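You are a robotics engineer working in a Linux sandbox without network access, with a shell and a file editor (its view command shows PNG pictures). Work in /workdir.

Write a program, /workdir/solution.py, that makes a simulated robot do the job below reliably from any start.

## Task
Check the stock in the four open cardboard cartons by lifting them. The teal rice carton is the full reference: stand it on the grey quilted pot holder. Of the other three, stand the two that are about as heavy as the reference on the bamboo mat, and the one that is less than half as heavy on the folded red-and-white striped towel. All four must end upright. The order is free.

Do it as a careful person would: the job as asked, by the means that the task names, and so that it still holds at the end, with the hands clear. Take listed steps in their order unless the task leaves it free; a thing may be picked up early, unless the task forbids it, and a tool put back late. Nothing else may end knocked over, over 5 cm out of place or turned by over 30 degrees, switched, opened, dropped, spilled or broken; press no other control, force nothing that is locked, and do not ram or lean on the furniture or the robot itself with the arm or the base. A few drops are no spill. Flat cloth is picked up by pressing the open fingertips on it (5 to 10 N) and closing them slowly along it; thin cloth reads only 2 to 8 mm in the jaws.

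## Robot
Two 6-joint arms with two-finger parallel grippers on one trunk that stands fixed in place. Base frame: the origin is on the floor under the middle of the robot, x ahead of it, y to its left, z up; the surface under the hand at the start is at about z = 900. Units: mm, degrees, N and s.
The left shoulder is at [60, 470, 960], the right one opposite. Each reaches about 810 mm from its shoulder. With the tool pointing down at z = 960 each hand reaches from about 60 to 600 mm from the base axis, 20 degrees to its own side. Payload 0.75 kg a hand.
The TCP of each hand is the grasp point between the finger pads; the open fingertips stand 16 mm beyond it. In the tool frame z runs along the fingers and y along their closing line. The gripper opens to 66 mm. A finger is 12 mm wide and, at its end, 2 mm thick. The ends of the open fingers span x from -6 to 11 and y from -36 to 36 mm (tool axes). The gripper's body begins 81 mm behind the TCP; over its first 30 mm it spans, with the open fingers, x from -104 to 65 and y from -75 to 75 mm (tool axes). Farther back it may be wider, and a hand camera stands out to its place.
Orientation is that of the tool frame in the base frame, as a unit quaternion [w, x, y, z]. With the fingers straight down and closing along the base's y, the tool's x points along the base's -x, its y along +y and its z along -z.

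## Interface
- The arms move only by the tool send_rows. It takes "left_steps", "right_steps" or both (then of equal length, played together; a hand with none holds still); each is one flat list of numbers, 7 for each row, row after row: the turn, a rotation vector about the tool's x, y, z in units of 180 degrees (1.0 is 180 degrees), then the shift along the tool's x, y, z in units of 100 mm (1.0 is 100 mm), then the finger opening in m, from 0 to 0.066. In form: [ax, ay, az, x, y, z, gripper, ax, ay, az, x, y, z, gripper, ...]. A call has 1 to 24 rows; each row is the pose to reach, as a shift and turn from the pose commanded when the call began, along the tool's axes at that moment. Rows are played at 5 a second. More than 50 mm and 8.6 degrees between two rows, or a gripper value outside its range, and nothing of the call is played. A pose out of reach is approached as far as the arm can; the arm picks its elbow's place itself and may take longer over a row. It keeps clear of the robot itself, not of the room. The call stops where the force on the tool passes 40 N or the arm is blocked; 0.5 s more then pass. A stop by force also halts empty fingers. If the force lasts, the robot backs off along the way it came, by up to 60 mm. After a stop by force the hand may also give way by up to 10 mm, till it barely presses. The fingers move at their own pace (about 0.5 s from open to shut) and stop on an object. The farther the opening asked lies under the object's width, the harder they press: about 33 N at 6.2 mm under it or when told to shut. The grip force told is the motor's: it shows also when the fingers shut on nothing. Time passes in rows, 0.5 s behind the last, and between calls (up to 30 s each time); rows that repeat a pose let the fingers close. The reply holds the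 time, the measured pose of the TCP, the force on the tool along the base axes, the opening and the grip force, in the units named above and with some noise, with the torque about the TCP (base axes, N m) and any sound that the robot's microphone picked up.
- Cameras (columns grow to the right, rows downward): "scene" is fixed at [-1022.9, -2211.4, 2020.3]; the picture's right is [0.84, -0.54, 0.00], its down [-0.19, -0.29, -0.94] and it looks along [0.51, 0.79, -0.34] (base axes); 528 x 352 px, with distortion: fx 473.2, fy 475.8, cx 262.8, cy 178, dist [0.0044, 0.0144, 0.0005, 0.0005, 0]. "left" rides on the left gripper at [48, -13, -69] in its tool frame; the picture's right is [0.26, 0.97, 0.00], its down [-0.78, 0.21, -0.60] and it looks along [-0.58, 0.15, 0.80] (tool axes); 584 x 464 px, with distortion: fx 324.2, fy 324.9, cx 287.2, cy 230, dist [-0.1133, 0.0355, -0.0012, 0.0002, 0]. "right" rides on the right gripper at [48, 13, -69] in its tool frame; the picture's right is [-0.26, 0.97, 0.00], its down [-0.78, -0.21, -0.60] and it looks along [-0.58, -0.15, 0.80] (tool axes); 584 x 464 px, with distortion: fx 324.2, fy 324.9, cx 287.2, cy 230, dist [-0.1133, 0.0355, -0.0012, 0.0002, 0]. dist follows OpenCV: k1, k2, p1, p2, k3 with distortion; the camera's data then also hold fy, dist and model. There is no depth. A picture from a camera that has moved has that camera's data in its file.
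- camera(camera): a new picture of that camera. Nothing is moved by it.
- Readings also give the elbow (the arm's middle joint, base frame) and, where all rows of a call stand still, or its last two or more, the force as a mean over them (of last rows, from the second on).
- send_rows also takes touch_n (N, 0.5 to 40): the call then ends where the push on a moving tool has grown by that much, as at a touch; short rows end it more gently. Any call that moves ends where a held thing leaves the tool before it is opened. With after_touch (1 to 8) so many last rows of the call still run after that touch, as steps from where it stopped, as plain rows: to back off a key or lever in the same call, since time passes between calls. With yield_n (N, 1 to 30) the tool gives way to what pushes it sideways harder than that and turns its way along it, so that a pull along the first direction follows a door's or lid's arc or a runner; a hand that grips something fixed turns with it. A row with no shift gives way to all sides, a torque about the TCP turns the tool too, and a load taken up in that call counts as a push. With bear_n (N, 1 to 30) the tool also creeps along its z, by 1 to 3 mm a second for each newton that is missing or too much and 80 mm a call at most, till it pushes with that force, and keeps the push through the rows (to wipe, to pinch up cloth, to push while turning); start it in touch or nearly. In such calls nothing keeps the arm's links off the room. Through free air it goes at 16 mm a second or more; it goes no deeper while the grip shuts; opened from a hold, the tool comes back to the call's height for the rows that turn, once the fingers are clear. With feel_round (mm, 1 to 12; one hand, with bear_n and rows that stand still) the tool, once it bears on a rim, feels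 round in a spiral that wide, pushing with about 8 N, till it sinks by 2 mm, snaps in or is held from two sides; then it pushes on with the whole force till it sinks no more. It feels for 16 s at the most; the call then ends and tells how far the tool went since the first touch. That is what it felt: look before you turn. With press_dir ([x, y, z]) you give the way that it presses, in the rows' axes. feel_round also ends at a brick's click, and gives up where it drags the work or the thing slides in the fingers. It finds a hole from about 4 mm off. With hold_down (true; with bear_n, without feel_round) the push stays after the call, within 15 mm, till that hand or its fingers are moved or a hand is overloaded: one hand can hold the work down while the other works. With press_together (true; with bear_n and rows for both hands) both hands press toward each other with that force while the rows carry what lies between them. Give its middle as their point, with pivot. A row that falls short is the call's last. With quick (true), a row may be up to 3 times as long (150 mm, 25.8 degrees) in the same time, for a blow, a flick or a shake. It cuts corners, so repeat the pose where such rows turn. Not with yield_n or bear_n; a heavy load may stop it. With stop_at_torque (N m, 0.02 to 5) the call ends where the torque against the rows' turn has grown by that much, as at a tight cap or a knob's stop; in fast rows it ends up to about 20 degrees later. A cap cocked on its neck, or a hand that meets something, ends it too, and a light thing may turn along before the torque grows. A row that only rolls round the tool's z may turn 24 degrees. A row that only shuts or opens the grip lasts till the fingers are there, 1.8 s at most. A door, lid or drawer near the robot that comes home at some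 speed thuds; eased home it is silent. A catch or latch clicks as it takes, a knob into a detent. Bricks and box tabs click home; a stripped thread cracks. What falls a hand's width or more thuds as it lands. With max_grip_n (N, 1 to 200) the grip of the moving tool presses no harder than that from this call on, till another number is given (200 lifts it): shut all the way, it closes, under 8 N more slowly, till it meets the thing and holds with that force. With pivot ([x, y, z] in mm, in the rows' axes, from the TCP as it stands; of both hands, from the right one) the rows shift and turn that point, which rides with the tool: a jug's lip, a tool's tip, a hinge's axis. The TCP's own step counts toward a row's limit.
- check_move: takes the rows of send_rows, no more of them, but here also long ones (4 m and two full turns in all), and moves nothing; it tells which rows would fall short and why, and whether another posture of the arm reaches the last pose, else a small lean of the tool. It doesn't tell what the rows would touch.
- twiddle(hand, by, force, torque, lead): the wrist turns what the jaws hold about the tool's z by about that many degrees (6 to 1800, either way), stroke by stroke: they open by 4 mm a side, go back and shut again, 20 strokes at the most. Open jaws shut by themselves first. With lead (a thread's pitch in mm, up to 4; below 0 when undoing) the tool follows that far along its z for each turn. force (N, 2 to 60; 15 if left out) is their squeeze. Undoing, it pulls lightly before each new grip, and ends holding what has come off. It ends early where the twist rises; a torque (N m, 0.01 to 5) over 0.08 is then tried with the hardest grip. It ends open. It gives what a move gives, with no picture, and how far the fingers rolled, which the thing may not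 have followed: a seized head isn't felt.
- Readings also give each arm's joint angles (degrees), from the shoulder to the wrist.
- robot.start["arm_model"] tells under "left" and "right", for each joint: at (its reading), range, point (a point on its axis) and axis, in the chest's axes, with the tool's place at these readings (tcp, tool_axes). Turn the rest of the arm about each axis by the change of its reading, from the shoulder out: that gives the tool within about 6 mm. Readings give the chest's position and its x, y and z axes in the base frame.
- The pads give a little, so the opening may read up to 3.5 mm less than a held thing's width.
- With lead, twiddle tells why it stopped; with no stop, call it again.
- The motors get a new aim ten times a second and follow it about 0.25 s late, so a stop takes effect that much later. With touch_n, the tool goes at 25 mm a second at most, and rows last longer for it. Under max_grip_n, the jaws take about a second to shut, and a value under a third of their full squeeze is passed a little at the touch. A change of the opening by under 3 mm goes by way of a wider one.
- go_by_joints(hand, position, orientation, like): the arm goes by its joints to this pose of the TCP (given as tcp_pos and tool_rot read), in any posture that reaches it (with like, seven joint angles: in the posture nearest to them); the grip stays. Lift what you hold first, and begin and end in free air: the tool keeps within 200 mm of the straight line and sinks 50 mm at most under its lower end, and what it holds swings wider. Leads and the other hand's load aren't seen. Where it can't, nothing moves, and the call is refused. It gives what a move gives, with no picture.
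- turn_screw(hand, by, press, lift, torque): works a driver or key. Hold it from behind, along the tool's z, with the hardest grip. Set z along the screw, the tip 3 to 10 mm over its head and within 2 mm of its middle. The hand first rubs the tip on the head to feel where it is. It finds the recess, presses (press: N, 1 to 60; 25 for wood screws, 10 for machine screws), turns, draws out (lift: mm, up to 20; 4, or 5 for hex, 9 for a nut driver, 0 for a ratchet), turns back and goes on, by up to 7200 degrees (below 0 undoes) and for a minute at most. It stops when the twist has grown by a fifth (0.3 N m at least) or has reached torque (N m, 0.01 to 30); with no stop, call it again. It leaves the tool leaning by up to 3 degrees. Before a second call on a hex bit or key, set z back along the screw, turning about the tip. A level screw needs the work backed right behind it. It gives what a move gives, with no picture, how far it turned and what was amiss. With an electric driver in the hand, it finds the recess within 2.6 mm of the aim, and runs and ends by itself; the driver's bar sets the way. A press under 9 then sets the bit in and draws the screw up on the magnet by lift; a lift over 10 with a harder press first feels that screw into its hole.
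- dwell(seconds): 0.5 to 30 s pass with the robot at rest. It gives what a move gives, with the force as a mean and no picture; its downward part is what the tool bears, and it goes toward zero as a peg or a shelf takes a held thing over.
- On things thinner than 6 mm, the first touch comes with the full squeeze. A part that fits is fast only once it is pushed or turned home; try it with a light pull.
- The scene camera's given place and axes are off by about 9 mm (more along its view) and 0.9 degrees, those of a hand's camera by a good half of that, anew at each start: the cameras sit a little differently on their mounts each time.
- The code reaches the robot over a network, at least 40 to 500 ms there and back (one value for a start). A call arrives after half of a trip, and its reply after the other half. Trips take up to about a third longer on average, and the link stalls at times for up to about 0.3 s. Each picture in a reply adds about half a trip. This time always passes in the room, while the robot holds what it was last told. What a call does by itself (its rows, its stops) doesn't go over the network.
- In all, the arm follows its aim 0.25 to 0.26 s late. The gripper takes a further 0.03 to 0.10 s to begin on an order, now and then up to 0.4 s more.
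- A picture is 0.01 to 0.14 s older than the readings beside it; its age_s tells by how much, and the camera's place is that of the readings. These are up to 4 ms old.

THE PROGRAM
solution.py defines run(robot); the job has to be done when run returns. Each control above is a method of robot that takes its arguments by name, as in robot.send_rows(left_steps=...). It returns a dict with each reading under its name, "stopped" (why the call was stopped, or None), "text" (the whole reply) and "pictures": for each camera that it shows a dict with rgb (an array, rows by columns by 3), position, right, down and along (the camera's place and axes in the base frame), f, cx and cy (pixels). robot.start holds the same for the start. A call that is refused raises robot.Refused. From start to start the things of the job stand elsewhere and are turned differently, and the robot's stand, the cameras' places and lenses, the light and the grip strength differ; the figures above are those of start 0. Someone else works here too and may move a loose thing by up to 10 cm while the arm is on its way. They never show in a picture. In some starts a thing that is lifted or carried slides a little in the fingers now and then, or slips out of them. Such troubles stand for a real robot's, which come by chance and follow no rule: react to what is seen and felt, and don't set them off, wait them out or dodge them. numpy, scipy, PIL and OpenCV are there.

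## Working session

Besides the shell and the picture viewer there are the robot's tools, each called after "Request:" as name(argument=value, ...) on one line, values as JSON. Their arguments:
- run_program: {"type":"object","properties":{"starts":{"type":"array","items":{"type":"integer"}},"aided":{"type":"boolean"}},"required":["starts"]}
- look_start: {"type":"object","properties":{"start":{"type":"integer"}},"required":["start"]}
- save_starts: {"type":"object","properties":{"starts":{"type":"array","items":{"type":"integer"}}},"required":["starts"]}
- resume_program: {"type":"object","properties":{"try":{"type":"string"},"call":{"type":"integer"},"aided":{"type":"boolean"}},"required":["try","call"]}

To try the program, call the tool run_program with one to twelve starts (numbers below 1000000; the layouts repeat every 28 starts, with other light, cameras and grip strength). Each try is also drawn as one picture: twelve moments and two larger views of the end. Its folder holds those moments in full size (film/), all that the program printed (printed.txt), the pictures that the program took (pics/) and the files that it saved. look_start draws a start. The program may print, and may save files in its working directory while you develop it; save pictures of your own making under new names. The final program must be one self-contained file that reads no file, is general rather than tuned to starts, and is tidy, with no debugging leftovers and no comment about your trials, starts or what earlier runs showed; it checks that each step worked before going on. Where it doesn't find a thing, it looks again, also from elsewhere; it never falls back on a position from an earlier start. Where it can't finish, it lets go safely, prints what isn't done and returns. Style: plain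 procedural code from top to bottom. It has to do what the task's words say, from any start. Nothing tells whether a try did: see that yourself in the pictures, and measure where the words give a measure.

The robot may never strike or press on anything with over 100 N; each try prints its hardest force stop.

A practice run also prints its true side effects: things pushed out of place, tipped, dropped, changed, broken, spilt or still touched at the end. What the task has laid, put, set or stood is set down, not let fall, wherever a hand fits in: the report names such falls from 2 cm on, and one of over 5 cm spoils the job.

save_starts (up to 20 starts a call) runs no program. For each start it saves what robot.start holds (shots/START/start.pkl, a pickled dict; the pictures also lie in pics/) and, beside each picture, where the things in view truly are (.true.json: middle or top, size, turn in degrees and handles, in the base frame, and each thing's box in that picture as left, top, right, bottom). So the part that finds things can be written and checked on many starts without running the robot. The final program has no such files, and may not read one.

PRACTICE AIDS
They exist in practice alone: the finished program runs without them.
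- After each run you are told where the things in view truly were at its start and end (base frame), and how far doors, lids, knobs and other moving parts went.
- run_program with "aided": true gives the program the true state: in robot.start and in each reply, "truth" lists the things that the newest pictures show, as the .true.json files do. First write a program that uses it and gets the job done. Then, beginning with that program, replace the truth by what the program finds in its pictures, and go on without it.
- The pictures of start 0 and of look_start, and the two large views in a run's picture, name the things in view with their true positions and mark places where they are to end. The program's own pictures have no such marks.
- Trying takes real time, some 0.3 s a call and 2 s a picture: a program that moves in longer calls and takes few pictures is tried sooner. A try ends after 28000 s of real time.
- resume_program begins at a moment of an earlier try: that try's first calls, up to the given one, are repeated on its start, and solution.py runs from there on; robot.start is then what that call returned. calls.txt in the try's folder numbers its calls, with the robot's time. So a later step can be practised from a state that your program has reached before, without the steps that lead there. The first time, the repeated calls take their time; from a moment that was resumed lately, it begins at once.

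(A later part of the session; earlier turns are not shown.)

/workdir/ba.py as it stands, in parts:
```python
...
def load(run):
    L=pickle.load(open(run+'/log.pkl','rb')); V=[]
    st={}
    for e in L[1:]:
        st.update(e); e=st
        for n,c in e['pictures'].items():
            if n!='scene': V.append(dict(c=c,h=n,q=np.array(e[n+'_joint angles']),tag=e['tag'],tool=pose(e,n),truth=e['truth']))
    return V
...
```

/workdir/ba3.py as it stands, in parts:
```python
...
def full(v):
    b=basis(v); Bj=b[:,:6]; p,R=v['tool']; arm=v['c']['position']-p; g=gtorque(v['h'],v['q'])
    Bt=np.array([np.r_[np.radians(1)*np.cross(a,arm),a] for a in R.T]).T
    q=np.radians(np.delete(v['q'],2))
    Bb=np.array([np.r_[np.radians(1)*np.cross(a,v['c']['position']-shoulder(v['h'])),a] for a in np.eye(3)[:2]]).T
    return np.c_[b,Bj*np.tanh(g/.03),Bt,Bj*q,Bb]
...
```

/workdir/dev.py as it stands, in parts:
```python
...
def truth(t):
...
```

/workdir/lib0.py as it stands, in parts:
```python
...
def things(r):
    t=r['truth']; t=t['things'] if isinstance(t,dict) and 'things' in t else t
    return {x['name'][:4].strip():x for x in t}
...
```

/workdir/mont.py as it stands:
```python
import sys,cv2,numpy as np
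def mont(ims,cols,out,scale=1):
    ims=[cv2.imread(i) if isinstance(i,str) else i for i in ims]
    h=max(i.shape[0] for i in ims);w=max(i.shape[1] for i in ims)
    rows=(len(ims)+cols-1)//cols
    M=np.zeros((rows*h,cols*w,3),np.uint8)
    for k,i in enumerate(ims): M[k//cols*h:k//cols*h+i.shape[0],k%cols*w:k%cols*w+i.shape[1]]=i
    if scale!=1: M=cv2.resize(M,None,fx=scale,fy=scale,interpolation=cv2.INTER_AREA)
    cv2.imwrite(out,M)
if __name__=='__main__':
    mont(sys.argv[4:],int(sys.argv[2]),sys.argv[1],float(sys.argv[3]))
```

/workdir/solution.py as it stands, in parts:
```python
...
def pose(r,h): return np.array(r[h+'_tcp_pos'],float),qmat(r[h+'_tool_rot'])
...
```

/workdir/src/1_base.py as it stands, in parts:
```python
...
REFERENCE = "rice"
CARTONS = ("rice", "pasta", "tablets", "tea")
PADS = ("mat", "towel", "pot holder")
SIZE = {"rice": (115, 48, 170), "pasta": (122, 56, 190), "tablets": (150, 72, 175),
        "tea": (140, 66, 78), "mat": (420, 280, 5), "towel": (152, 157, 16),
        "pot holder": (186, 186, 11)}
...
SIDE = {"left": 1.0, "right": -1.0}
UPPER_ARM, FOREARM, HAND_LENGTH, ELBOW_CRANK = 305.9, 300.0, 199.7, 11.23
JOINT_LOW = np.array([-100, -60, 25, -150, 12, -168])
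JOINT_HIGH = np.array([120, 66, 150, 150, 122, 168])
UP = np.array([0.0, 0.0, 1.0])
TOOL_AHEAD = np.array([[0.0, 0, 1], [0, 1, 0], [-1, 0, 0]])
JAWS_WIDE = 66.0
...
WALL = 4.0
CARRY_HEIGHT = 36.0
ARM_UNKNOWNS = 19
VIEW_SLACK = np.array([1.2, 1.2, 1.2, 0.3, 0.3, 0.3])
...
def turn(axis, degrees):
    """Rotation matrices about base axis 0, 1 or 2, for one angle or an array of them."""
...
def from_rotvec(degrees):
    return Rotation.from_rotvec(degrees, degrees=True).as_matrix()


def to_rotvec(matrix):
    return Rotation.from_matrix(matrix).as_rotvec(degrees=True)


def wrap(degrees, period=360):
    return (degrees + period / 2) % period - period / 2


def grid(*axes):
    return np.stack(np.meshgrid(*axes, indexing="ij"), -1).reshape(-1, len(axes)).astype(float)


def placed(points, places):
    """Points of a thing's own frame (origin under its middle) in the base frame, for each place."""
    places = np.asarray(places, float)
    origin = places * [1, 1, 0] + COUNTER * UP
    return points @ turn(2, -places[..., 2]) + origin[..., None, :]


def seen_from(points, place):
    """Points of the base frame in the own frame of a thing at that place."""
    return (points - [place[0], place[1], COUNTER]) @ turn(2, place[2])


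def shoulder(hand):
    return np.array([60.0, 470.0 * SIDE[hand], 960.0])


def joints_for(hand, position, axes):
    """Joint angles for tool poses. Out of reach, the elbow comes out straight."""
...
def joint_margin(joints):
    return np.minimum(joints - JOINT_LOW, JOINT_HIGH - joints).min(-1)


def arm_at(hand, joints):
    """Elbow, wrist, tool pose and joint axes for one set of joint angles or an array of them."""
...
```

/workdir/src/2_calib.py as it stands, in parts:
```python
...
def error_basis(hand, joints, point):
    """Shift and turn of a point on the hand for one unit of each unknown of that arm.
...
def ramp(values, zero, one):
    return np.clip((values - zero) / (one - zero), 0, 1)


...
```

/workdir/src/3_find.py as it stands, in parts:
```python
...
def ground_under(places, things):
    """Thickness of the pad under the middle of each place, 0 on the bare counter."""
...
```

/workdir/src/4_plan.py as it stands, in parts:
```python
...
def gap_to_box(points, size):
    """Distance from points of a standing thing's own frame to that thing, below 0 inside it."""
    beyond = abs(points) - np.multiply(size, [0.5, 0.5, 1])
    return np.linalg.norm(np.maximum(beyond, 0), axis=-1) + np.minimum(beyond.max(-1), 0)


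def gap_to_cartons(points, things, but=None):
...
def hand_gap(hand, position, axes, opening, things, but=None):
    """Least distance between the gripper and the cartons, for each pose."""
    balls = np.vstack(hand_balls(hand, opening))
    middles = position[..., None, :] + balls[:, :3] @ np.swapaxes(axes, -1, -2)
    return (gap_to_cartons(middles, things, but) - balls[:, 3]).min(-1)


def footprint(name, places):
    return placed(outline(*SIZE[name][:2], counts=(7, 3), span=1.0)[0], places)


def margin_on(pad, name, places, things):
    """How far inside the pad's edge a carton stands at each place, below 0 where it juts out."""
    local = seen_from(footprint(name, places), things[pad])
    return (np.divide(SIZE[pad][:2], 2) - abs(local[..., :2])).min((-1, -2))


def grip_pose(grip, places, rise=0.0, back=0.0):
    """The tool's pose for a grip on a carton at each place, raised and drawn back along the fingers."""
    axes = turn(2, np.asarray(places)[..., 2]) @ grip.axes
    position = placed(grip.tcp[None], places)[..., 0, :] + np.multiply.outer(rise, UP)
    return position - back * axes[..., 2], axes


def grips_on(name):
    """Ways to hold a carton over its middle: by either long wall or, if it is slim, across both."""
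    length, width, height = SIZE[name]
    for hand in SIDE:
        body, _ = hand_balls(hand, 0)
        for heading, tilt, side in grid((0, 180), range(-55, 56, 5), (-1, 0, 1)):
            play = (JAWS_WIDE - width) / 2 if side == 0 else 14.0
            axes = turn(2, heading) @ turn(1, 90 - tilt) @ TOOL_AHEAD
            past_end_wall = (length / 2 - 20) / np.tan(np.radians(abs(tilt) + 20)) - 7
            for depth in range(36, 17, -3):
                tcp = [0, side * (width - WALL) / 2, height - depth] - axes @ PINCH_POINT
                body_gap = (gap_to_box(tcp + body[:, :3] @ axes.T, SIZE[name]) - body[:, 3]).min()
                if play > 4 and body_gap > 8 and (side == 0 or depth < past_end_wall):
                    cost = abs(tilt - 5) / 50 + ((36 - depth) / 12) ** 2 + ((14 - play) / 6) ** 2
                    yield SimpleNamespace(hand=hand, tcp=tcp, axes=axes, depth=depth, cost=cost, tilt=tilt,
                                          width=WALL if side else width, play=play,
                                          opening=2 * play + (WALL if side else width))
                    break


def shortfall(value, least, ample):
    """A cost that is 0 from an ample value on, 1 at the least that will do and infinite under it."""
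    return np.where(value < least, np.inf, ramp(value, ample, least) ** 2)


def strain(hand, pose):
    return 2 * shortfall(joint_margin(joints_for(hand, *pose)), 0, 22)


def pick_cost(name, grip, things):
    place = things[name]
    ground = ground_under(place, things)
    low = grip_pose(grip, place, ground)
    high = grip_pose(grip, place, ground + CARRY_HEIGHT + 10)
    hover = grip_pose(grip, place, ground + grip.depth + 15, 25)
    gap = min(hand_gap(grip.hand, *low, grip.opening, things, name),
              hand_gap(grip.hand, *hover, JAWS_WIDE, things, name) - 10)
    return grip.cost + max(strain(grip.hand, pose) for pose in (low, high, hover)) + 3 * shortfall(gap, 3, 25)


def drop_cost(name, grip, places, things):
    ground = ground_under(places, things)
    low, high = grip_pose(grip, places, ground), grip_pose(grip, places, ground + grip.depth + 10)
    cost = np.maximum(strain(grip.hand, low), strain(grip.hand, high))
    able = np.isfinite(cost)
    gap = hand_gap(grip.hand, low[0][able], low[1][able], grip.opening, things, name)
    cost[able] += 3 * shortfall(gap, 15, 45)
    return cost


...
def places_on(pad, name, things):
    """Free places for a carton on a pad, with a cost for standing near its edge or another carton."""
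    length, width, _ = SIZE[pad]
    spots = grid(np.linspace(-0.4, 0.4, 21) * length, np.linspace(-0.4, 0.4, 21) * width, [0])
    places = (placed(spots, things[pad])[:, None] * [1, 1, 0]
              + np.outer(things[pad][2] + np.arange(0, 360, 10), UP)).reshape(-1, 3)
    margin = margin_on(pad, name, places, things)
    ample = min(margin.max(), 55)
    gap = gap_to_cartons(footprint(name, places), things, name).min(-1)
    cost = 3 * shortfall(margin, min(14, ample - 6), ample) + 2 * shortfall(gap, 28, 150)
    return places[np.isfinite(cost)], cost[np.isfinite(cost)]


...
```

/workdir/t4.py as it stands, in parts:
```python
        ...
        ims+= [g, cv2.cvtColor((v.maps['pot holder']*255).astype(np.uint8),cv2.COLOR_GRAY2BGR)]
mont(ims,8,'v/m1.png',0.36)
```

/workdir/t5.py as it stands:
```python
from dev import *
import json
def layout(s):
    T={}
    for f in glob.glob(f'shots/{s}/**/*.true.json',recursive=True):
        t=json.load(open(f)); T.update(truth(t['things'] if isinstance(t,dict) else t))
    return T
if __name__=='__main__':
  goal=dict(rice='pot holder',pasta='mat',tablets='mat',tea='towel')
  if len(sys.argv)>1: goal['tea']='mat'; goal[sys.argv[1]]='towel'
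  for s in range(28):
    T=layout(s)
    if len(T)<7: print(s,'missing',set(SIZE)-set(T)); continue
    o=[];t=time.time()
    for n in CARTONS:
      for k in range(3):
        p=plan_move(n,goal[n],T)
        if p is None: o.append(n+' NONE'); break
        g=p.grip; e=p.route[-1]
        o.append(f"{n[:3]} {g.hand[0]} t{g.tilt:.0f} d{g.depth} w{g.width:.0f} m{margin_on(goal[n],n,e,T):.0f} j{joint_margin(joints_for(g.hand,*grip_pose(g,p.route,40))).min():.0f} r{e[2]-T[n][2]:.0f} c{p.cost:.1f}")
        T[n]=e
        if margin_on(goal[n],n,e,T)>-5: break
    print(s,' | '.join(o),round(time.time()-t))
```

```bash
cd /workdir && cat > src/5_move.py <<'EOF'

# ---------------------------------------------------------------- moving the arms

def read_joints(cell, hand):
    return np.delete(np.array(cell.reading[hand + "_joint angles"], float), 2)


def misreading(cell, hand, joints):
    """Shift and turn from the tool's pose as the joints read it to its true pose."""
    return error_basis(hand, joints, arm_at(hand, joints).tcp)[:, :-6] @ cell.arm_errors[hand][:-6]


def true_position(cell, hand):
    joints = read_joints(cell, hand)
    return arm_at(hand, joints).tcp + misreading(cell, hand, joints)[:3]


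def joints_to_read(cell, hand, pose):
    """What the joints read when the tool truly is at this pose."""
    change = misreading(cell, hand, joints_for(hand, *pose))
    return joints_for(hand, pose[0] - change[:3], from_rotvec(-change[3:]) @ pose[1])


def paced(hand, stations, pace):
    """Rows of joint angles through the stations that ease in and out and keep under pace mm a row."""
    stations = np.array(stations)
    between = np.linspace(0, len(stations) - 1, 200)
    fine = np.transpose([np.interp(between, range(len(stations)), angles) for angles in stations.T])
    arm = arm_at(hand, fine)
    turns = np.linalg.norm(to_rotvec(arm.axes[1:] @ arm.axes[:-1].transpose(0, 2, 1)), axis=1)
    way = np.r_[0, np.cumsum(np.maximum(np.linalg.norm(np.diff(arm.tcp, axis=0), axis=1), 5.5 * turns) + 1e-6)]
    share = np.linspace(0, 1, 1 + int(np.ceil(1.5 * way[-1] / pace)))[1:]
    eased = share ** 2 * (3 - 2 * share) * way[-1]
    return np.transpose([np.interp(eased, way, angles) for angles in fine.T])


def play(cell, hand, aims, pace, rest=1):
    """Command the arm through these joint angles. Tells whether it ran to the end."""
    aims = np.array([cell.aim[hand], *aims])
    aims[1:] = np.clip(aims[1:], JOINT_LOW - JOINT_SPARE, JOINT_HIGH + JOINT_SPARE)
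    rows = np.vstack([paced(hand, aims, pace)] + [aims[-1]] * rest)
    for batch in np.array_split(rows, -(-len(rows) // 24)):
        now, goal = arm_at(hand, cell.aim[hand]), arm_at(hand, batch)
        steps = np.c_[to_rotvec(now.axes.T @ goal.axes) / 180, (goal.tcp - now.tcp) @ now.axes / 100,
                      np.full(len(batch), cell.jaws[hand] / 1000)]
        cell.reading.update(cell.robot.send_rows(**{hand + "_steps": steps.ravel().tolist()}))
        if cell.reading["stopped"]:
            cell.aim[hand] = read_joints(cell, hand) - cell.lag[hand]
            return False
        cell.aim[hand] = batch[-1]
        cell.lag[hand] = np.clip(read_joints(cell, hand) - batch[-1], -10, 10)
    return True


def move(cell, hand, poses, pace):
    """Take the tool through these poses, commanding beyond them by what the soft joints last lagged."""
    return play(cell, hand, [joints_to_read(cell, hand, pose) - cell.lag[hand] for pose in poses], pace)


def settle(cell, hand, pose, tolerance, pace=15):
    """Move to a pose and correct till the tool is within the tolerance. Gives what is left to go."""
    for _ in range(5):
        move(cell, hand, [pose], pace)
        miss = pose[0] - true_position(cell, hand)
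        if (abs(miss) < tolerance).all():
            break
    return miss


def set_jaws(cell, hand, opening):
    cell.jaws[hand] = opening
    if not any(play(cell, hand, [cell.aim[hand]], 10, rest=3) for _ in range(3)):
        raise RuntimeError("the jaws were stopped")
    return cell.reading[hand + "_grip_width"]


def travel(cell, hand, goal):
    """Take the empty hand to these joint angles, leaning the arm back as far as the cartons need."""
    for _ in range(3):
        now = read_joints(cell, hand)
        for lean in (0, 8, 16, 24, 32):
            stations = [now, now - lean * LEAN_BACK, goal - lean * LEAN_BACK, goal]
            arm = arm_at(hand, np.vstack([now, paced(hand, stations, 15)]))
            gap = hand_gap(hand, arm.tcp, arm.axes, cell.jaws[hand], cell.things)
            from_ends = np.linalg.norm(arm.tcp[:, None] - arm.tcp[[0, -1]], axis=-1)
            if (gap >= np.minimum(40, (gap[[0, -1]] - 5 + 0.2 * from_ends).min(1))).all():
                break
        if play(cell, hand, np.subtract(stations[1:], cell.lag[hand]), 42):
            if abs(read_joints(cell, hand) - goal).max() < 8:
                return
    raise RuntimeError(f"the {hand} arm doesn't get through")


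def park(cell, hand):
    """Draw the open hand back to its own side, and tell the robot that pose outright."""
    travel(cell, hand, LOOKOUTS[0])
    arm = arm_at(hand, LOOKOUTS[0])
    cell.reading.update(cell.robot.go_by_joints(
        hand=hand, position=arm.tcp.tolist(), like=np.insert(LOOKOUTS[0], 2, 0).tolist(),
        orientation=np.roll(Rotation.from_matrix(arm.axes).as_quat(), 1).tolist()))
    cell.aim[hand], cell.lag[hand] = LOOKOUTS[0], read_joints(cell, hand) - LOOKOUTS[0]
    if cell.jaws[hand] < JAWS_WIDE:
        set_jaws(cell, hand, JAWS_WIDE)


def felt_load(cell, hand, stroke):
    """The downward pull on the tool, as the mean of strokes up and down in which friction cancels."""
    near = cell.aim[hand]
    arm = arm_at(hand, near)
    far = joints_for(hand, arm.tcp + stroke * UP, arm.axes)
    pulls = []
    for _ in range(4):
        pair = [-cell.reading[hand + "_mean force"][2] for aim in (far, near) if play(cell, hand, [aim], 10, rest=3)]
        pulls += pair if len(pair) == 2 else []
        if len(pulls) == 4:
            return np.mean(pulls)
    raise RuntimeError("the weighing strokes were stopped")

EOF
python3 - <<'EOF'
s=open('/workdir/src/1_base.py').read()
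s=s.replace('''JOINT_LOW = np.array([-100, -60, 25, -150, 12, -168])
JOINT_HIGH = np.array([120, 66, 150, 150, 122, 168])
''','''JOINT_LOW = np.array([-100, -60, 22, -150, 12, -168])
JOINT_HIGH = np.array([120, 66, 150, 150, 121, 168])
JOINT_SPARE = 3.5
LEAN_BACK = np.eye(6)[1]
LOOKOUTS = np.array([[-8.0, -17, 74, 34, 117, 48], [19, 3, 42, 38, 109, 113], [28, 17, 36, 35, 85, 112],
                     [44, 13, 38, 28, 94, 119]])
''')
open('/workdir/src/1_base.py','w').write(s)
EOF
cat > e6.py <<'EOF'
def run(robot):
    np.set_printoptions(suppress=True,precision=1,linewidth=170)
    cell=SimpleNamespace(robot=robot,reading=dict(robot.start),things={},arm_errors={h:np.zeros(19) for h in SIDE},jaws={h:66.0 for h in SIDE},lag={h:np.zeros(6) for h in SIDE})
    cell.aim={h:read_joints(cell,h) for h in SIDE}
    def show(tag,h):
        r=cell.reading; a=arm_at(h,read_joints(cell,h))
        print(tag,r['clock'],a.tcp,'fk',a.tcp-r[h+'_tcp_pos'],'el',read_joints(cell,h)[2],'lag',cell.lag[h],'F',np.round(r[h+'_contact_force']),r['stopped'] or '')
    for h in SIDE: play(cell,h,[cell.aim[h]-15*LEAN_BACK],40)
    for h in SIDE: travel(cell,h,LOOKOUTS[0]); show('trav',h); park(cell,h); show('park',h)
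    h='left'
    for el in (60,45,35,28,22):
        q=np.array([30,58-el*0.6,el,0,60,0.]); q[4]=145-q[1]-q[2]; q[1]-=8
        travel(cell,h,q); show('at',h); a=arm_at(h,q); out=np.array([np.cos(.52),-np.sin(.52),0])
        for tag,d in (('dn',-32*UP),('up',0*UP),('in',-30*out),('out',0*UP)):
            play(cell,h,[joints_for(h,a.tcp+d,a.axes)],10); show(tag,h)
        cell.reading.update(robot.dwell(seconds=3)); show('dwell',h)
EOF
cat src/*.py e6.py > solution.py
```

```text
(no output)
```

Request:
run_program(starts=[7], aided=true)

```text
start 7: the program ran to its end; ended at 82 s after 38 calls; force stops 0; side effects: none; picture: runs/011_start7/film.png
truly, at the start (base frame, mm): fragrant rice box middle [397.0, 101.0, 985.0], turned 130.0 degrees; pot holder middle [486.0, 336.0, 906.0], turned -143.0 degrees; tea box middle [401.0, -235.0, 939.0], turned -1.0 degrees; folded tea towel middle [367.0, -416.0, 908.0], turned -174.0 degrees; pasta box middle [380.0, -16.0, 995.0], turned 0.0 degrees; bamboo mat middle [630.0, -86.0, 902.0], turned -90.0 degrees; dishwasher tablet box middle [347.0, -107.0, 987.0], turned 12.0 degrees
truly, at the end (base frame, mm): fragrant rice box middle [397.0, 101.0, 985.0], turned 130.0 degrees; pot holder middle [486.0, 336.0, 906.0], turned -143.0 degrees; tea box middle [401.0, -235.0, 939.0], turned -1.0 degrees; folded tea towel middle [367.0, -416.0, 908.0], turned -174.0 degrees; pasta box middle [380.0, -16.0, 995.0], turned 0.0 degrees; bamboo mat middle [630.0, -86.0, 902.0], turned -90.0 degrees; dishwasher tablet box middle [347.0, -107.0, 987.0], turned 12.0 degrees
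0.1] el 45.7 lag [ 0.   0.4  0.7 -0.   0.1 -0.3] F [-22.  12. -16.] 
in 37.1 [ 549.9  187.2 1153.9] fk [-0.1  0.2  0.1] el 57.2 lag [-0.   2.8 -0.5  0.   0.6 -0.2] F [ 23. -14.  13.] 
out 39.1 [ 568.   176.7 1170.7] fk [-0.1  0.2  0.5] el 45.9 lag [ 0.   0.2  0.9 -0.  -0.  -0.3] F [-23.  13. -17.] 
dwell 42.8 [ 568.4  176.5 1171.1] fk [-0.2 -0.   0.5] el 45.7 lag [ 0.   0.2  0.9 -0.  -0.  -0.3] F [-17.  10. -12.] 
at 43.9 [ 584.1  167.4 1178.2] fk [ 0.3 -0.3 -0.2] el 33.5 lag [ 0.   1.1 -0.6 -0.   0.8 -0. ] F [-26.  15. -19.] 
dn 46.3 [ 589.   164.6 1117. ] fk [-0.  -0.1 -0.2] el 48.7 lag [-0.   2.8 -0.   0.   0.4  0.3] F [ 28. -16.  12.] 
up 48.2 [ 583.   168.  1170.6] fk [-0.3  0.1  0.6] el 36.1 lag [-0.   0.1  1.1  0.  -0.2  0.3] F [-26.  15. -20.] 
in 50.1 [ 564.4  178.8 1152.1] fk [-0.  -0.  -0.3] el 50.7 lag [-0.   2.8 -0.4  0.   0.6  0.3] F [ 25. -15.  14.] 
out 52.1 [ 583.3  167.9 1169.5] fk [-0.1  0.2 -0.4] el 35.9 lag [-0.   0.3  0.9  0.   0.   0.3] F [-22.  12. -15.] 
dwell 55.8 [ 583.7  167.7 1169.8] fk [ 0.1  0.1 -0.4] el 35.7 lag [-0.   0.3  0.9  0.   0.   0.3] F [-16.  10. -11.] 
at 56.9 [ 590.8  163.2 1176.8] fk [ 0.2 -0.2 -0.1] el 27.8 lag [-0.   0.4  0.7  0.1  0.2  0.1] F [-26.  14. -18.] 
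dn 59.2 [ 597.5  159.3 1112.8] fk [-0.3 -0.3 -0.7] el 44.4 lag [-0.   2.9 -0.1  0.1  0.4 -0.2] F [ 29. -16.  13.] 
up 61.2 [ 592.6  162.1 1168.7] fk [-0.3  0.   0.7] el 27.4 lag [-0.   1.  -0.6  0.1  0.7 -0.2] F [-26.  14. -18.] 
in 63.1 [ 572.8  173.6 1148. ] fk [-0.3 -0.2  0.3] el 47.3 lag [-0.   2.8 -0.2  0.1  0.4 -0.2] F [ 28. -15.  15.] 
out 65.0 [ 591.8  162.6 1167.4] fk [-0.3 -0.3  0.3] el 28.9 lag [-0.   0.3  0.9  0.1  0.  -0.2] F [-25.  16. -18.] 
dwell 68.8 [ 592.1  162.4 1167.8] fk [-0.1 -0.3  0.3] el 28.7 lag [-0.   0.3  0.9  0.1  0.  -0.2] F [-18.  11. -11.] 
at 69.9 [ 597.2  160.3 1173.2] fk [-0.2 -0.1  0. ] el 23.1 lag [-0.  -0.2  2.   0.  -0.6  0.1] F [-23.  14. -17.] 
dn 72.2 [ 604.   156.3 1109.4] fk [-0.2  0.1 -0.6] el 41.9 lag [ 0.   2.8  0.3 -0.1  0.   0.3] F [ 31. -18.  13.] 
up 74.2 [ 597.5  160.1 1164.7] fk [-0.3  0.1  0.4] el 25.2 lag [ 0.  -0.9  3.2 -0.1 -1.3  0.3] F [-25.  15. -16.] 
in 76.1 [ 578.2  171.2 1144.1] fk [-0.   0.1 -1. ] el 46.0 lag [-0.   2.4  0.8 -0.1 -0.1  0.3] F [ 28. -16.  14.] 
out 78.0 [ 599.1  159.2 1164.6] fk [-0.1 -0.   0.3] el 23.4 lag [ 0.   0.1  1.4 -0.1 -0.6  0.3] F [-23.  15. -16.] 
dwell 81.8 [ 599.2  159.1 1164.7] fk [-0.1  0.2 -0. ] el 23.2 lag [ 0.   0.1  1.4 -0.1 -0.6  0.3] F [-18.  11. -11.]
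```

```bash
cd /workdir && python3 - <<'EOF'
s=open('src/4_plan.py').read()
s=s.replace('''def grip_pose(grip, places, rise=0.0, back=0.0):
    """The tool's pose for a grip on a carton at each place, raised and drawn back along the fingers."""
    axes = turn(2, np.asarray(places)[..., 2]) @ grip.axes
    position = placed(grip.tcp[None], places)[..., 0, :] + np.multiply.outer(rise, UP)
    return position - back * axes[..., 2], axes
''','''def grip_pose(grip, places, rise):
    """The tool's pose for a grip on a carton that is this high over the counter at each place."""
    position = placed(grip.tcp[None], places)[..., 0, :] + np.multiply.outer(rise, UP)
    return position, turn(2, places[..., 2]) @ grip.axes


def hover_pose(grip, places, things, over_rim):
    """The pose on the way in or out of a grip where the fingertips are this high over the rim."""
    half = (grip.depth + over_rim) / 2
    position, axes = grip_pose(grip, places, ground_under(places, things) + half)
    return position + half * axes[..., 2] / axes[..., 2:, 2], axes
''')
s=s.replace('''    high = grip_pose(grip, place, ground + CARRY_HEIGHT + 10)
    hover = grip_pose(grip, place, ground + grip.depth + 15, 25)
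''','''    high = grip_pose(grip, place, ground + CARRY_HEIGHT + 4)
    hover = hover_pose(grip, place, things, HOVER)
''')
s=s.replace('''    ground = ground_under(places, things)
    low, high = grip_pose(grip, places, ground), grip_pose(grip, places, ground + grip.depth + 10)
    cost = np.maximum(strain(grip.hand, low), strain(grip.hand, high))
''','''    low = grip_pose(grip, places, ground_under(places, things))
    poses = low, grip_pose(grip, places, CARRY_HEIGHT), hover_pose(grip, places, things, HOVER)
    cost = np.max([strain(grip.hand, pose) for pose in poses], axis=0)
''')
s=s.replace('''    spots = grid(np.linspace(-0.4, 0.4, 21) * length, np.linspace(-0.4, 0.4, 21) * width, [0])''','''    spots = grid(np.linspace(-0.42, 0.42, 25) * length, np.linspace(-0.4, 0.4, 25) * width, [0])''')
s=s.replace('''    ample = min(margin.max(), 55)''','''    ample = min(margin.max(), 45)''')
s=s.replace('''shortfall(margin, min(14, ample - 6), ample) + 2 * shortfall(gap, 28, 150)''','''shortfall(margin, min(6, ample - 6), ample) + 2 * shortfall(gap, 24, 110)''')
open('src/4_plan.py','w').write(s)
s=open('src/1_base.py').read()
s=s.replace('CARRY_HEIGHT = 36.0\n','CARRY_HEIGHT = 35.0\nHOVER = 25.0\n')
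open('src/1_base.py','w').write(s)
EOF
cat > t6.py <<'EOF'
from t5 import *
ims=[]
for s in map(int,sys.argv[1:]):
    T=layout(s); im=np.full((450,700,3),255,np.uint8)
    px=lambda p:(int(350-p[1]/2),int(450-p[0]/2))
    for n,p in T.items():
        c=placed(np.array([[1,1,0],[1,-1,0],[-1,-1,0],[-1,1,0]])*SIZE[n]/2,p)
        cv2.polylines(im,[np.array([px(x) for x in c])],True,(0,0,0)); cv2.putText(im,n[:3],px(p),0,.4,(0,0,200))
    for h in SIDE:
        for r in (5,530,600,700): cv2.circle(im,px(shoulder(h)),r//2,(200,150,100))
    cv2.putText(im,str(s),(10,30),0,1,(0,0,0)); ims.append(im)
mont(ims,3,'v/m1.png',0.8)
EOF
python3 t6.py 26 7 3 10 22 15; python3 t5.py | cut -c1-130 | grep -E "^(3|6|7|8|10|11|15|19|21|22|23|26) "
```

```text
3 ric l t20 d36 w4 m35 j27 r-32 c1.1 | pas r t30 d27 w4 m32 j4 r-98 c2.6 | tab r t-45 d18 w4 m18 j9 r-2 c6.5 | tea r t5 d36 w4 m8 
6 ric l t15 d36 w4 m35 j30 r-29 c0.6 | pas l t55 d36 w56 m17 j14 r-46 c5.4 | tab r t-35 d30 w4 m37 j11 r-6 c3.3 | tea r t5 d36 w4 
7 ric l t10 d36 w4 m35 j27 r-3 c0.6 | pas r t45 d36 w56 m45 j6 r30 c7.4 | tablets NONE | tea r t5 d36 w4 m8 j40 r-83 c0.4 5
8 ric l t5 d36 w4 m34 j27 r2 c0.6 | pas l t30 d27 w4 m32 j17 r-10 c2.0 | tab r t45 d18 w4 m29 j2 r18 c5.1 | tea r t5 d36 w4 m8 j37
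10 ric l t5 d36 w4 m35 j29 r7 c0.5 | pas l t30 d27 w4 m32 j11 r16 c2.5 | tab l t-45 d18 w4 m18 j10 r-19 c6.5 | tea r t5 d36 w4 m8 
11 ric l t10 d36 w4 m36 j24 r20 c0.6 | pas r t30 d27 w4 m32 j9 r1 c2.8 | tab r t-40 d24 w4 m18 j4 r2 c5.1 | tea r t5 d36 w4 m8 j30
15 ric l t10 d36 w4 m34 j27 r-5 c0.7 | pas r t35 d21 w4 m47 j-7 r-6 c6.0 | tab l t-45 d18 w4 m27 j12 r22 c5.1 | tea r t5 d36 w4 m8
19 ric l t10 d36 w4 m35 j16 r4 c1.5 | pas l t-35 d21 w4 m20 j5 r0 c4.8 | tab r t35 d30 w4 m42 j17 r25 c1.6 | tea r t5 d36 w4 m8 j4
21 ric l t15 d36 w4 m35 j29 r18 c0.8 | pas r t25 d33 w4 m32 j0 r-30 c2.0 | tab r t40 d24 w4 m34 j7 r72 c4.1 | tea r t5 d36 w4 m8 j
22 ric l t5 d36 w4 m35 j29 r-3 c0.5 | pas l t20 d36 w4 m50 j20 r-41 c1.3 | tab l t35 d30 w4 m36 j9 r-72 c2.4 | tea r t5 d36 w4 m8 
23 ric l t5 d36 w4 m35 j27 r-27 c0.4 | pas l t-25 d33 w4 m32 j14 r-3 c1.8 | tab l t45 d18 w4 m34 j6 r-50 c5.6 | tea r t5 d36 w4 m8
26 rice NONE | pas r t35 d21 w4 m38 j-1 r20 c4.9 | tab r t45 d18 w4 m22 j8 r46 c6.7 | tea r t5 d36 w4 m8 j45 r-50 c0.4 4
```

View /workdir/v/m1.png

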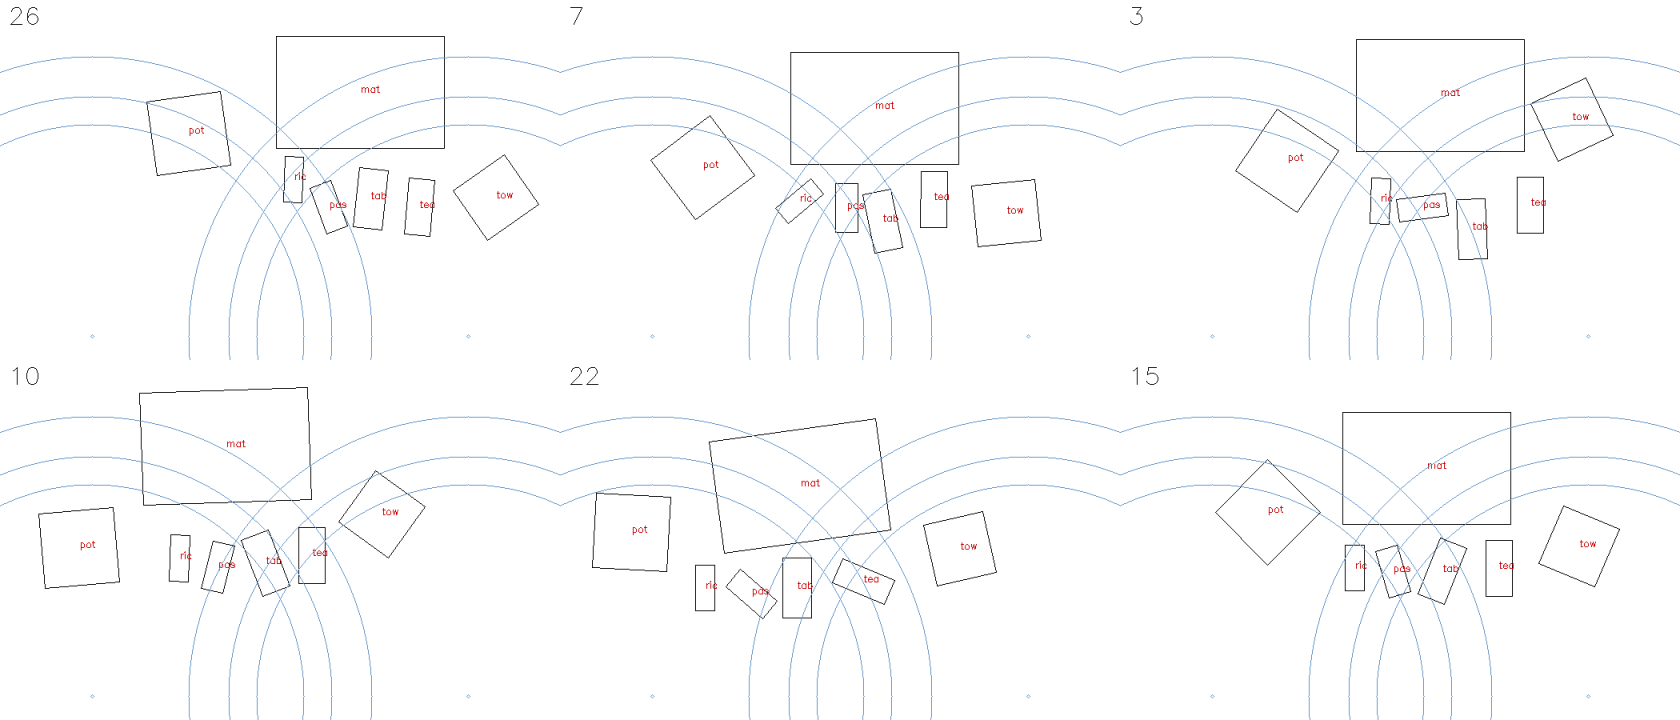

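```bash
cd /workdir && python3 - <<'EOF'
s=open('src/4_plan.py').read()
s=s[:s.index('def pick_cost')]+'''def reach_cost(name, grip, places, things):
    """How awkward it is to take or leave the carton at each place with this grip."""
    cost = strain(grip.hand, grip_pose(grip, places, CARRY_HEIGHT))
    able = np.isfinite(cost)
    if able.any():
        low = grip_pose(grip, places[able], ground_under(places[able], things))
        hover = hover_pose(grip, places[able], things, HOVER)
        gap = np.minimum(hand_gap(grip.hand, *low, grip.opening, things, name),
                         hand_gap(grip.hand, *hover, JAWS_WIDE, things, name))
        cost[able] = (np.max([cost[able], strain(grip.hand, low), strain(grip.hand, hover)], axis=0)
                      + 4 * shortfall(gap, 5, 30))
    return cost


def grip_costs(name, grips, things):
    return np.array([grip.cost + reach_cost(name, grip, things[name][None], things)[0] for grip in grips])


def front_edge(things):
    """The counter reaches at least this near to the robot, since things stand on it."""
    return min(footprint(name, place)[:, 0].min() for name, place in things.items())


def low_route(name, grip, goal, things):
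    """Places along the best way to carry the carton just over the counter, and that way's cost."""
    start = things[name]
    turning = wrap(goal[2] - start[2])
    share = np.linspace(0, 1, 16)[1:, None]
    routes = []
    for turned in (turning, turning - 360 * np.sign(turning)):
        end = np.r_[goal[:2], start[2] + turned]
        bends = grid((-50, 0, 70, 140), (-120, -50, 0, 50, 120), (0, turned / 2))
        for bend in np.vstack([start + bends, (start + end) / 2 + bends - turned / 2 * UP]):
            routes.append(np.vstack([start, start + share * (bend - start), bend + share * (end - bend)]))
    routes = np.array(routes)
    routes = routes[routes[..., 0].min(1) > front_edge(things) + 20]
    pose = grip_pose(grip, routes, CARRY_HEIGHT)
    jumps = abs(np.diff(joints_for(grip.hand, *pose), axis=1)).max((1, 2))
    gap = np.minimum(gap_to_cartons(footprint(name, routes), things, name).min(-1),
                     hand_gap(grip.hand, *pose, grip.width, things, name))
    steps = np.linalg.norm(np.diff(routes, axis=1), axis=-1) + 0.1
    toll = 1 + strain(grip.hand, pose) + 8 * shortfall(gap, min(gap[0, 0] - 3, 16), 50)
    cost = (toll[:, 1:] * steps).sum(1) / 500 + np.where(jumps > 60, np.inf, 0)
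    return routes[cost.argmin()], cost.min()


def with_room(name, places, cost, things):
    """The places that are free of the other cartons, and their cost with the crowding added."""
    cost = cost + 2 * shortfall(gap_to_cartons(footprint(name, places), things, name).min(-1), 24, 100)
    return places[np.isfinite(cost)], cost[np.isfinite(cost)]


def places_on(pad, name, things):
    """Free places for a carton on a pad, with a cost for standing near its edge."""
    length, width, _ = SIZE[pad]
    spots = grid(np.linspace(-0.42, 0.42, 25) * length, np.linspace(-0.36, 0.36, 17) * width, [0])
    places = (placed(spots, things[pad])[:, None] * [1, 1, 0]
              + np.outer(things[pad][2] + np.arange(0, 360, 15), UP)).reshape(-1, 3)
    margin = margin_on(pad, name, places, things)
    ample = min(margin.max(), 45)
    return with_room(name, places, 3 * shortfall(margin, min(6, ample - 6), ample), things)


def stopovers(name, things):
    """Free places on the bare counter between the arms, where a carton can change grips or hands."""
    places = grid(range(300, 521, 30), range(-300, 301, 40), range(0, 360, 20))
    feet = footprint(name, places)
    room = np.min([feet[..., 0] - front_edge(things) + 5]
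                  + [gap_to_box(seen_from(feet, things[pad]), SIZE[pad]) for pad in PADS if pad in things], axis=(0, 2))
    return with_room(name, places, shortfall(room, 5, 25), things)


def cost_to_follower(places, follower, pad, things):
    """How much harder each of these places on the pad makes it for the carton that comes next."""
    grips = list(grips_on(follower))
    spots, spot_costs = places_on(pad, follower, things)
    alone = {name: place for name, place in things.items() if name in PADS or name == follower}
    costs = np.min([np.full(len(spots), 12.0)]
                   + [cost + spot_costs + reach_cost(follower, grip, spots, alone)
                      for grip, cost in zip(grips, grip_costs(follower, grips, alone)) if cost < 12], axis=0)
    spots, costs = spots[costs < 12], costs[costs < 12]
    apart = np.linalg.norm(places[:, None, :2] - spots[:, :2], axis=-1)
    return (costs + 12 * ramp(apart, 135, 100)).min(1, initial=12) - costs.min(initial=12)


def plan_carry(name, grips, costs, places, place_costs, things):
    """The cheapest of these grips with a way to one of these places, or None."""
    effort = np.linalg.norm(places[:, :2] - things[name][:2], axis=1) + abs(wrap(places[:, 2] - things[name][2]))
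    options = []
    for grip, cost in zip(grips, costs):
        if np.isfinite(cost):
            totals = cost + place_costs + reach_cost(name, grip, places, things)
            for _ in range(3):
                if np.isfinite(totals).any():
                    k = (totals + effort / 500).argmin()
                    options.append((totals[k] + effort[k] / 700, totals[k], grip, places[k]))
                    totals[np.linalg.norm(places - places[k], axis=1) < 60] = np.inf
    best, lowest = None, np.inf
    for at_least, cost, grip, place in sorted(options, key=lambda option: option[0])[:25]:
        if at_least < lowest - 0.3:
            route, route_cost = low_route(name, grip, place, things)
            if cost + route_cost < lowest:
                lowest = cost + route_cost
                best = SimpleNamespace(name=name, grip=grip, route=route, cost=lowest)
    return best


def plan_move(name, pad, follower, things):
    """A plan that takes a standing carton to its pad or, where that is safer, to a stopover first."""
    grips = list(grips_on(name))
    costs = grip_costs(name, grips, things)
    places, place_costs = places_on(pad, name, things)
    if np.isinf(costs).all() or not len(places):
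        return None
    if follower:
        place_costs += cost_to_follower(places, follower, pad, things)
    plans = [plan_carry(name, grips, costs, places, place_costs, things)]
    if plans[0] is None or plans[0].cost > 2 * REGRIP_COST:
        stops, stop_costs = stopovers(name, things)
        onward = np.min([grip.cost + reach_cost(name, grip, stops, things)
                         + (place_costs + reach_cost(name, grip, places, things)).min() for grip in grips], axis=0)
        plans.append(plan_carry(name, grips, costs, stops, stop_costs + onward + REGRIP_COST, things))
    return min(filter(None, plans), key=lambda plan: plan.cost, default=None)


def pad_for(name, weights):
    """The pad that a carton belongs on. Till the weights tell, the smallest is taken for the light one."""
    def weight(other):
        by_size = np.prod(SIZE[other]) * 1e-9
        return weights.get(other, LIGHT_SHARE * weights[REFERENCE] + by_size) if REFERENCE in weights else by_size

    if name == REFERENCE:
        return "pot holder"
    return "towel" if name == min(set(CARTONS) - {REFERENCE}, key=weight) else "mat"


def unfinished(things, weights):
    """The cartons that aren't both weighed and seen standing on their pad."""
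    def stands_on(pad, name):
        return name in things and pad in things and margin_on(pad, name, things[name], things) > -OVERHANG

    return [name for name in CARTONS if name not in weights or not stands_on(pad_for(name, weights), name)]


def next_move(things, weights, failures):
    """The plan for the first carton that is easy to move, else for the least awkward one."""
    waiting = {name: pad_for(name, weights) for name in unfinished(things, weights) if name in things}
    plans = []
    for name, pad in waiting.items():
        follower = next((other for other in waiting if other != name and waiting[other] == pad), None)
        plan = plan_move(name, pad, follower, things) if pad in things else None
        if plan:
            plan.cost += failures[name] - 3 * (name == REFERENCE)
            plans.append(plan)
            if plan.cost < 2:
                break
    return min(plans, key=lambda plan: plan.cost, default=None)

'''
s=s.replace("range(-55, 56, 5)","range(-65, 66, 5)")
s=s.replace("past_end_wall = (length / 2 - 20) / np.tan(np.radians(abs(tilt) + 20)) - 7","past_end_wall = (length / 2 - 20) / np.tan(np.radians(abs(tilt) + 20)) - 7")
open('src/4_plan.py','w').write(s)
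s=open('src/1_base.py').read()
s=s.replace('HOVER = 25.0\n','HOVER = 25.0\nOVERHANG = 10.0\nLIGHT_SHARE = 0.62\nREGRIP_COST = 2.5\n')
open('src/1_base.py','w').write(s)
EOF
cat > t5.py <<'EOF'
from dev import *
import json
def layout(s):
    T={}
    for f in glob.glob(f'shots/{s}/**/*.true.json',recursive=True):
        t=json.load(open(f)); T.update(truth(t['things'] if isinstance(t,dict) else t))
    return T
def sim(T,light='tea'):
    W={}; o=[]; t=time.time()
    for k in range(9):
        if not unfinished(T,W): break
        p=next_move(T,W,dict.fromkeys(CARTONS,0))
        if p is None: o.append('NONE '+str(unfinished(T,W))); break
        g=p.grip; e=p.route[-1]; n=p.name; pad=pad_for(n,W); W[n]=1.7 if n==light else 6
        if pad!=pad_for(n,W): o.append(n+' back'); continue
        o.append(f"{n[:3]} {g.hand[0]} t{g.tilt:.0f} d{g.depth}{'S'*(g.width>5)} m{margin_on(pad,n,e,T):.0f} j{joint_margin(joints_for(g.hand,*grip_pose(g,p.route,35))).min():.0f} c{p.cost:.1f}")
        T[n]=e
    return '|'.join(o)+f' {time.time()-t:.0f}s'
if __name__=='__main__':
  for s in range(28):
    T=layout(s)
    if len(T)==7: print(s,sim(T,*sys.argv[1:]),flush=True)
EOF
python3 t5.py
```

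```text
0 ric l t5 d36 m35 j28 c-2.6|tea r t5 d36 m8 j45 c0.3|tab r t30 d36 m40 j28 c1.6|pas l t30 d27 m29 j19 c2.3 7s
1 ric l t10 d36 m35 j28 c-2.3|tab r t30 d36 m52 j25 c1.4|tea r t5 d36 m8 j30 c0.4|pas l t30 d27 m20 j15 c3.0 4s
2 ric l t5 d36 m35 j25 c-2.5|tab r t35 d30 m40 j22 c1.8|tea r t5 d36 m8 j41 c0.4|pas l t50 d36S m48 j21 c3.6 3s
3 ric l t20 d36 m35 j29 c-1.8|tea r t10 d36 m8 j34 c0.5|tab r t35 d30 m40 j18 c3.0|pas r t60 d36S m39 j19 c4.0 5s
4 ric l t5 d36 m35 j28 c-2.5|pas l t25 d33 m35 j22 c1.8|tea r t5 d36 m8 j47 c0.5|tab r t35 d30 m40 j21 c1.4 5s
5 ric l t5 d36 m35 j26 c-2.4|tab r t30 d36 m42 j10 c1.8|tea r t5 d36 m8 j35 c0.6|pas l t30 d27 m35 j14 c2.0 5s
6 ric l t15 d36 m35 j31 c-2.4|tea r t5 d36 m8 j42 c0.4|tab r t35 d30 m27 j20 c2.3|pas r t65 d36S m49 j16 c4.1 4s
7 ric l t10 d36 m35 j28 c-2.4|tea r t5 d36 m8 j39 c0.4|tab r t30 d36 m40 j26 c3.4|pas r t55 d36S m48 j23 c3.8 9s
8 ric l t5 d36 m35 j28 c-2.4|tea r t5 d36 m8 j43 c0.4|tab r t-40 d24 m27 j14 c3.4|pas l t30 d27 m29 j21 c2.0 7s
10 ric l t5 d36 m35 j30 c-2.6|tea r t5 d36 m8 j25 c0.5|pas l t55 d36S m48 j20 c4.1|tab l t35 d30 m40 j20 c2.4 10s
11 ric l t10 d36 m35 j25 c-2.4|tab r t35 d30 m40 j24 c3.7|tea r t5 d36 m8 j30 c0.3|pas r t55 d36S m49 j18 c3.9 6s
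12 ric l t5 d36 m35 j28 c-2.7|tea r t5 d36 m8 j34 c0.4|tab r t35 d30 m27 j22 c2.0|pas l t-35 d21 m29 j16 c3.5 5s
13 ric l t5 d36 m35 j28 c-2.6|tea r t5 d36 m8 j44 c0.8|tab r t35 d30 m27 j20 c1.9|pas l t35 d21 m29 j15 c3.4 6s
14 ric l t5 d36 m35 j28 c-2.6|pas l t25 d33 m29 j24 c1.4|tea r t20 d36 m8 j20 c1.3|tab r t35 d30 m40 j14 c1.8 3s
15 ric l t10 d36 m35 j28 c-2.4|tea r t5 d36 m8 j46 c0.4|tab r t30 d36 m40 j21 c3.2|pas r t60 d36S m48 j20 c3.8 10s
16 ric l t5 d36 m35 j29 c-2.7|tab r t30 d36 m40 j25 c1.1|tea r t5 d36 m8 j30 c0.4|pas l t30 d27 m35 j15 c2.1 5s
17 ric l t5 d36 m35 j28 c-2.4|tab r t30 d36 m46 j20 c2.0|tea r t5 d36 m8 j42 c0.3|pas l t30 d27 m29 j14 c2.8 5s
18 ric l t5 d36 m35 j32 c-2.4|tab l t35 d30 m34 j16 c1.9|tea r t5 d36 m8 j36 c0.5|pas l t25 d33 m35 j25 c2.6 5s
19 ric l t10 d36 m35 j17 c-1.4|tab r t35 d30 m40 j23 c1.7|tea r t5 d36 m8 j41 c0.4|pas l t50 d36S m48 j20 c3.6 3s
20 ric l t5 d36 m35 j26 c-2.5|tab r t35 d30 m41 j22 c1.7|tea r t5 d36 m8 j39 c0.5|pas r t20 d36 m35 j24 c3.6 7s
21 ric l t15 d36 m35 j30 c-2.2|tea r t5 d36 m8 j31 c0.5|tab r t40 d24 m33 j17 c2.9|pas r t25 d33 m35 j19 c2.6 5s
22 ric l t5 d36 m35 j30 c-2.6|pas l t20 d36 m35 j21 c1.6|tab l t35 d30 m41 j16 c1.8|tea r t5 d36 m8 j37 c0.5 4s
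23 ric l t5 d36 m35 j28 c-2.6|tea r t30 d33 m8 j29 c1.4|pas l t25 d33 m20 j22 c4.1|tab l t40 d24 m27 j10 c4.2 10s
24 ric l t5 d36 m35 j28 c-2.6|tea r t5 d36 m8 j42 c0.4|tab r t40 d24 m27 j15 c3.1|pas l t45 d36S m49 j18 c3.6 5s
25 ric l t5 d36 m35 j27 c-2.6|tab r t25 d36 m42 j25 c2.0|tea r t5 d36 m8 j41 c0.4|pas l t30 d27 m20 j12 c3.2 6s
26 tea r t5 d36 m8 j39 c0.4|tab r t35 d30 m40 j12 c2.2|pas r t25 d33 m29 j22 c2.3|ric l t60 d36S m35 j22 c-0.7 11s
27 ric l t5 d36 m35 j24 c-2.6|tea r t5 d36 m8 j46 c0.4|tab r t25 d36 m40 j24 c2.0|pas l t-30 d27 m20 j11 c3.4 7s
```

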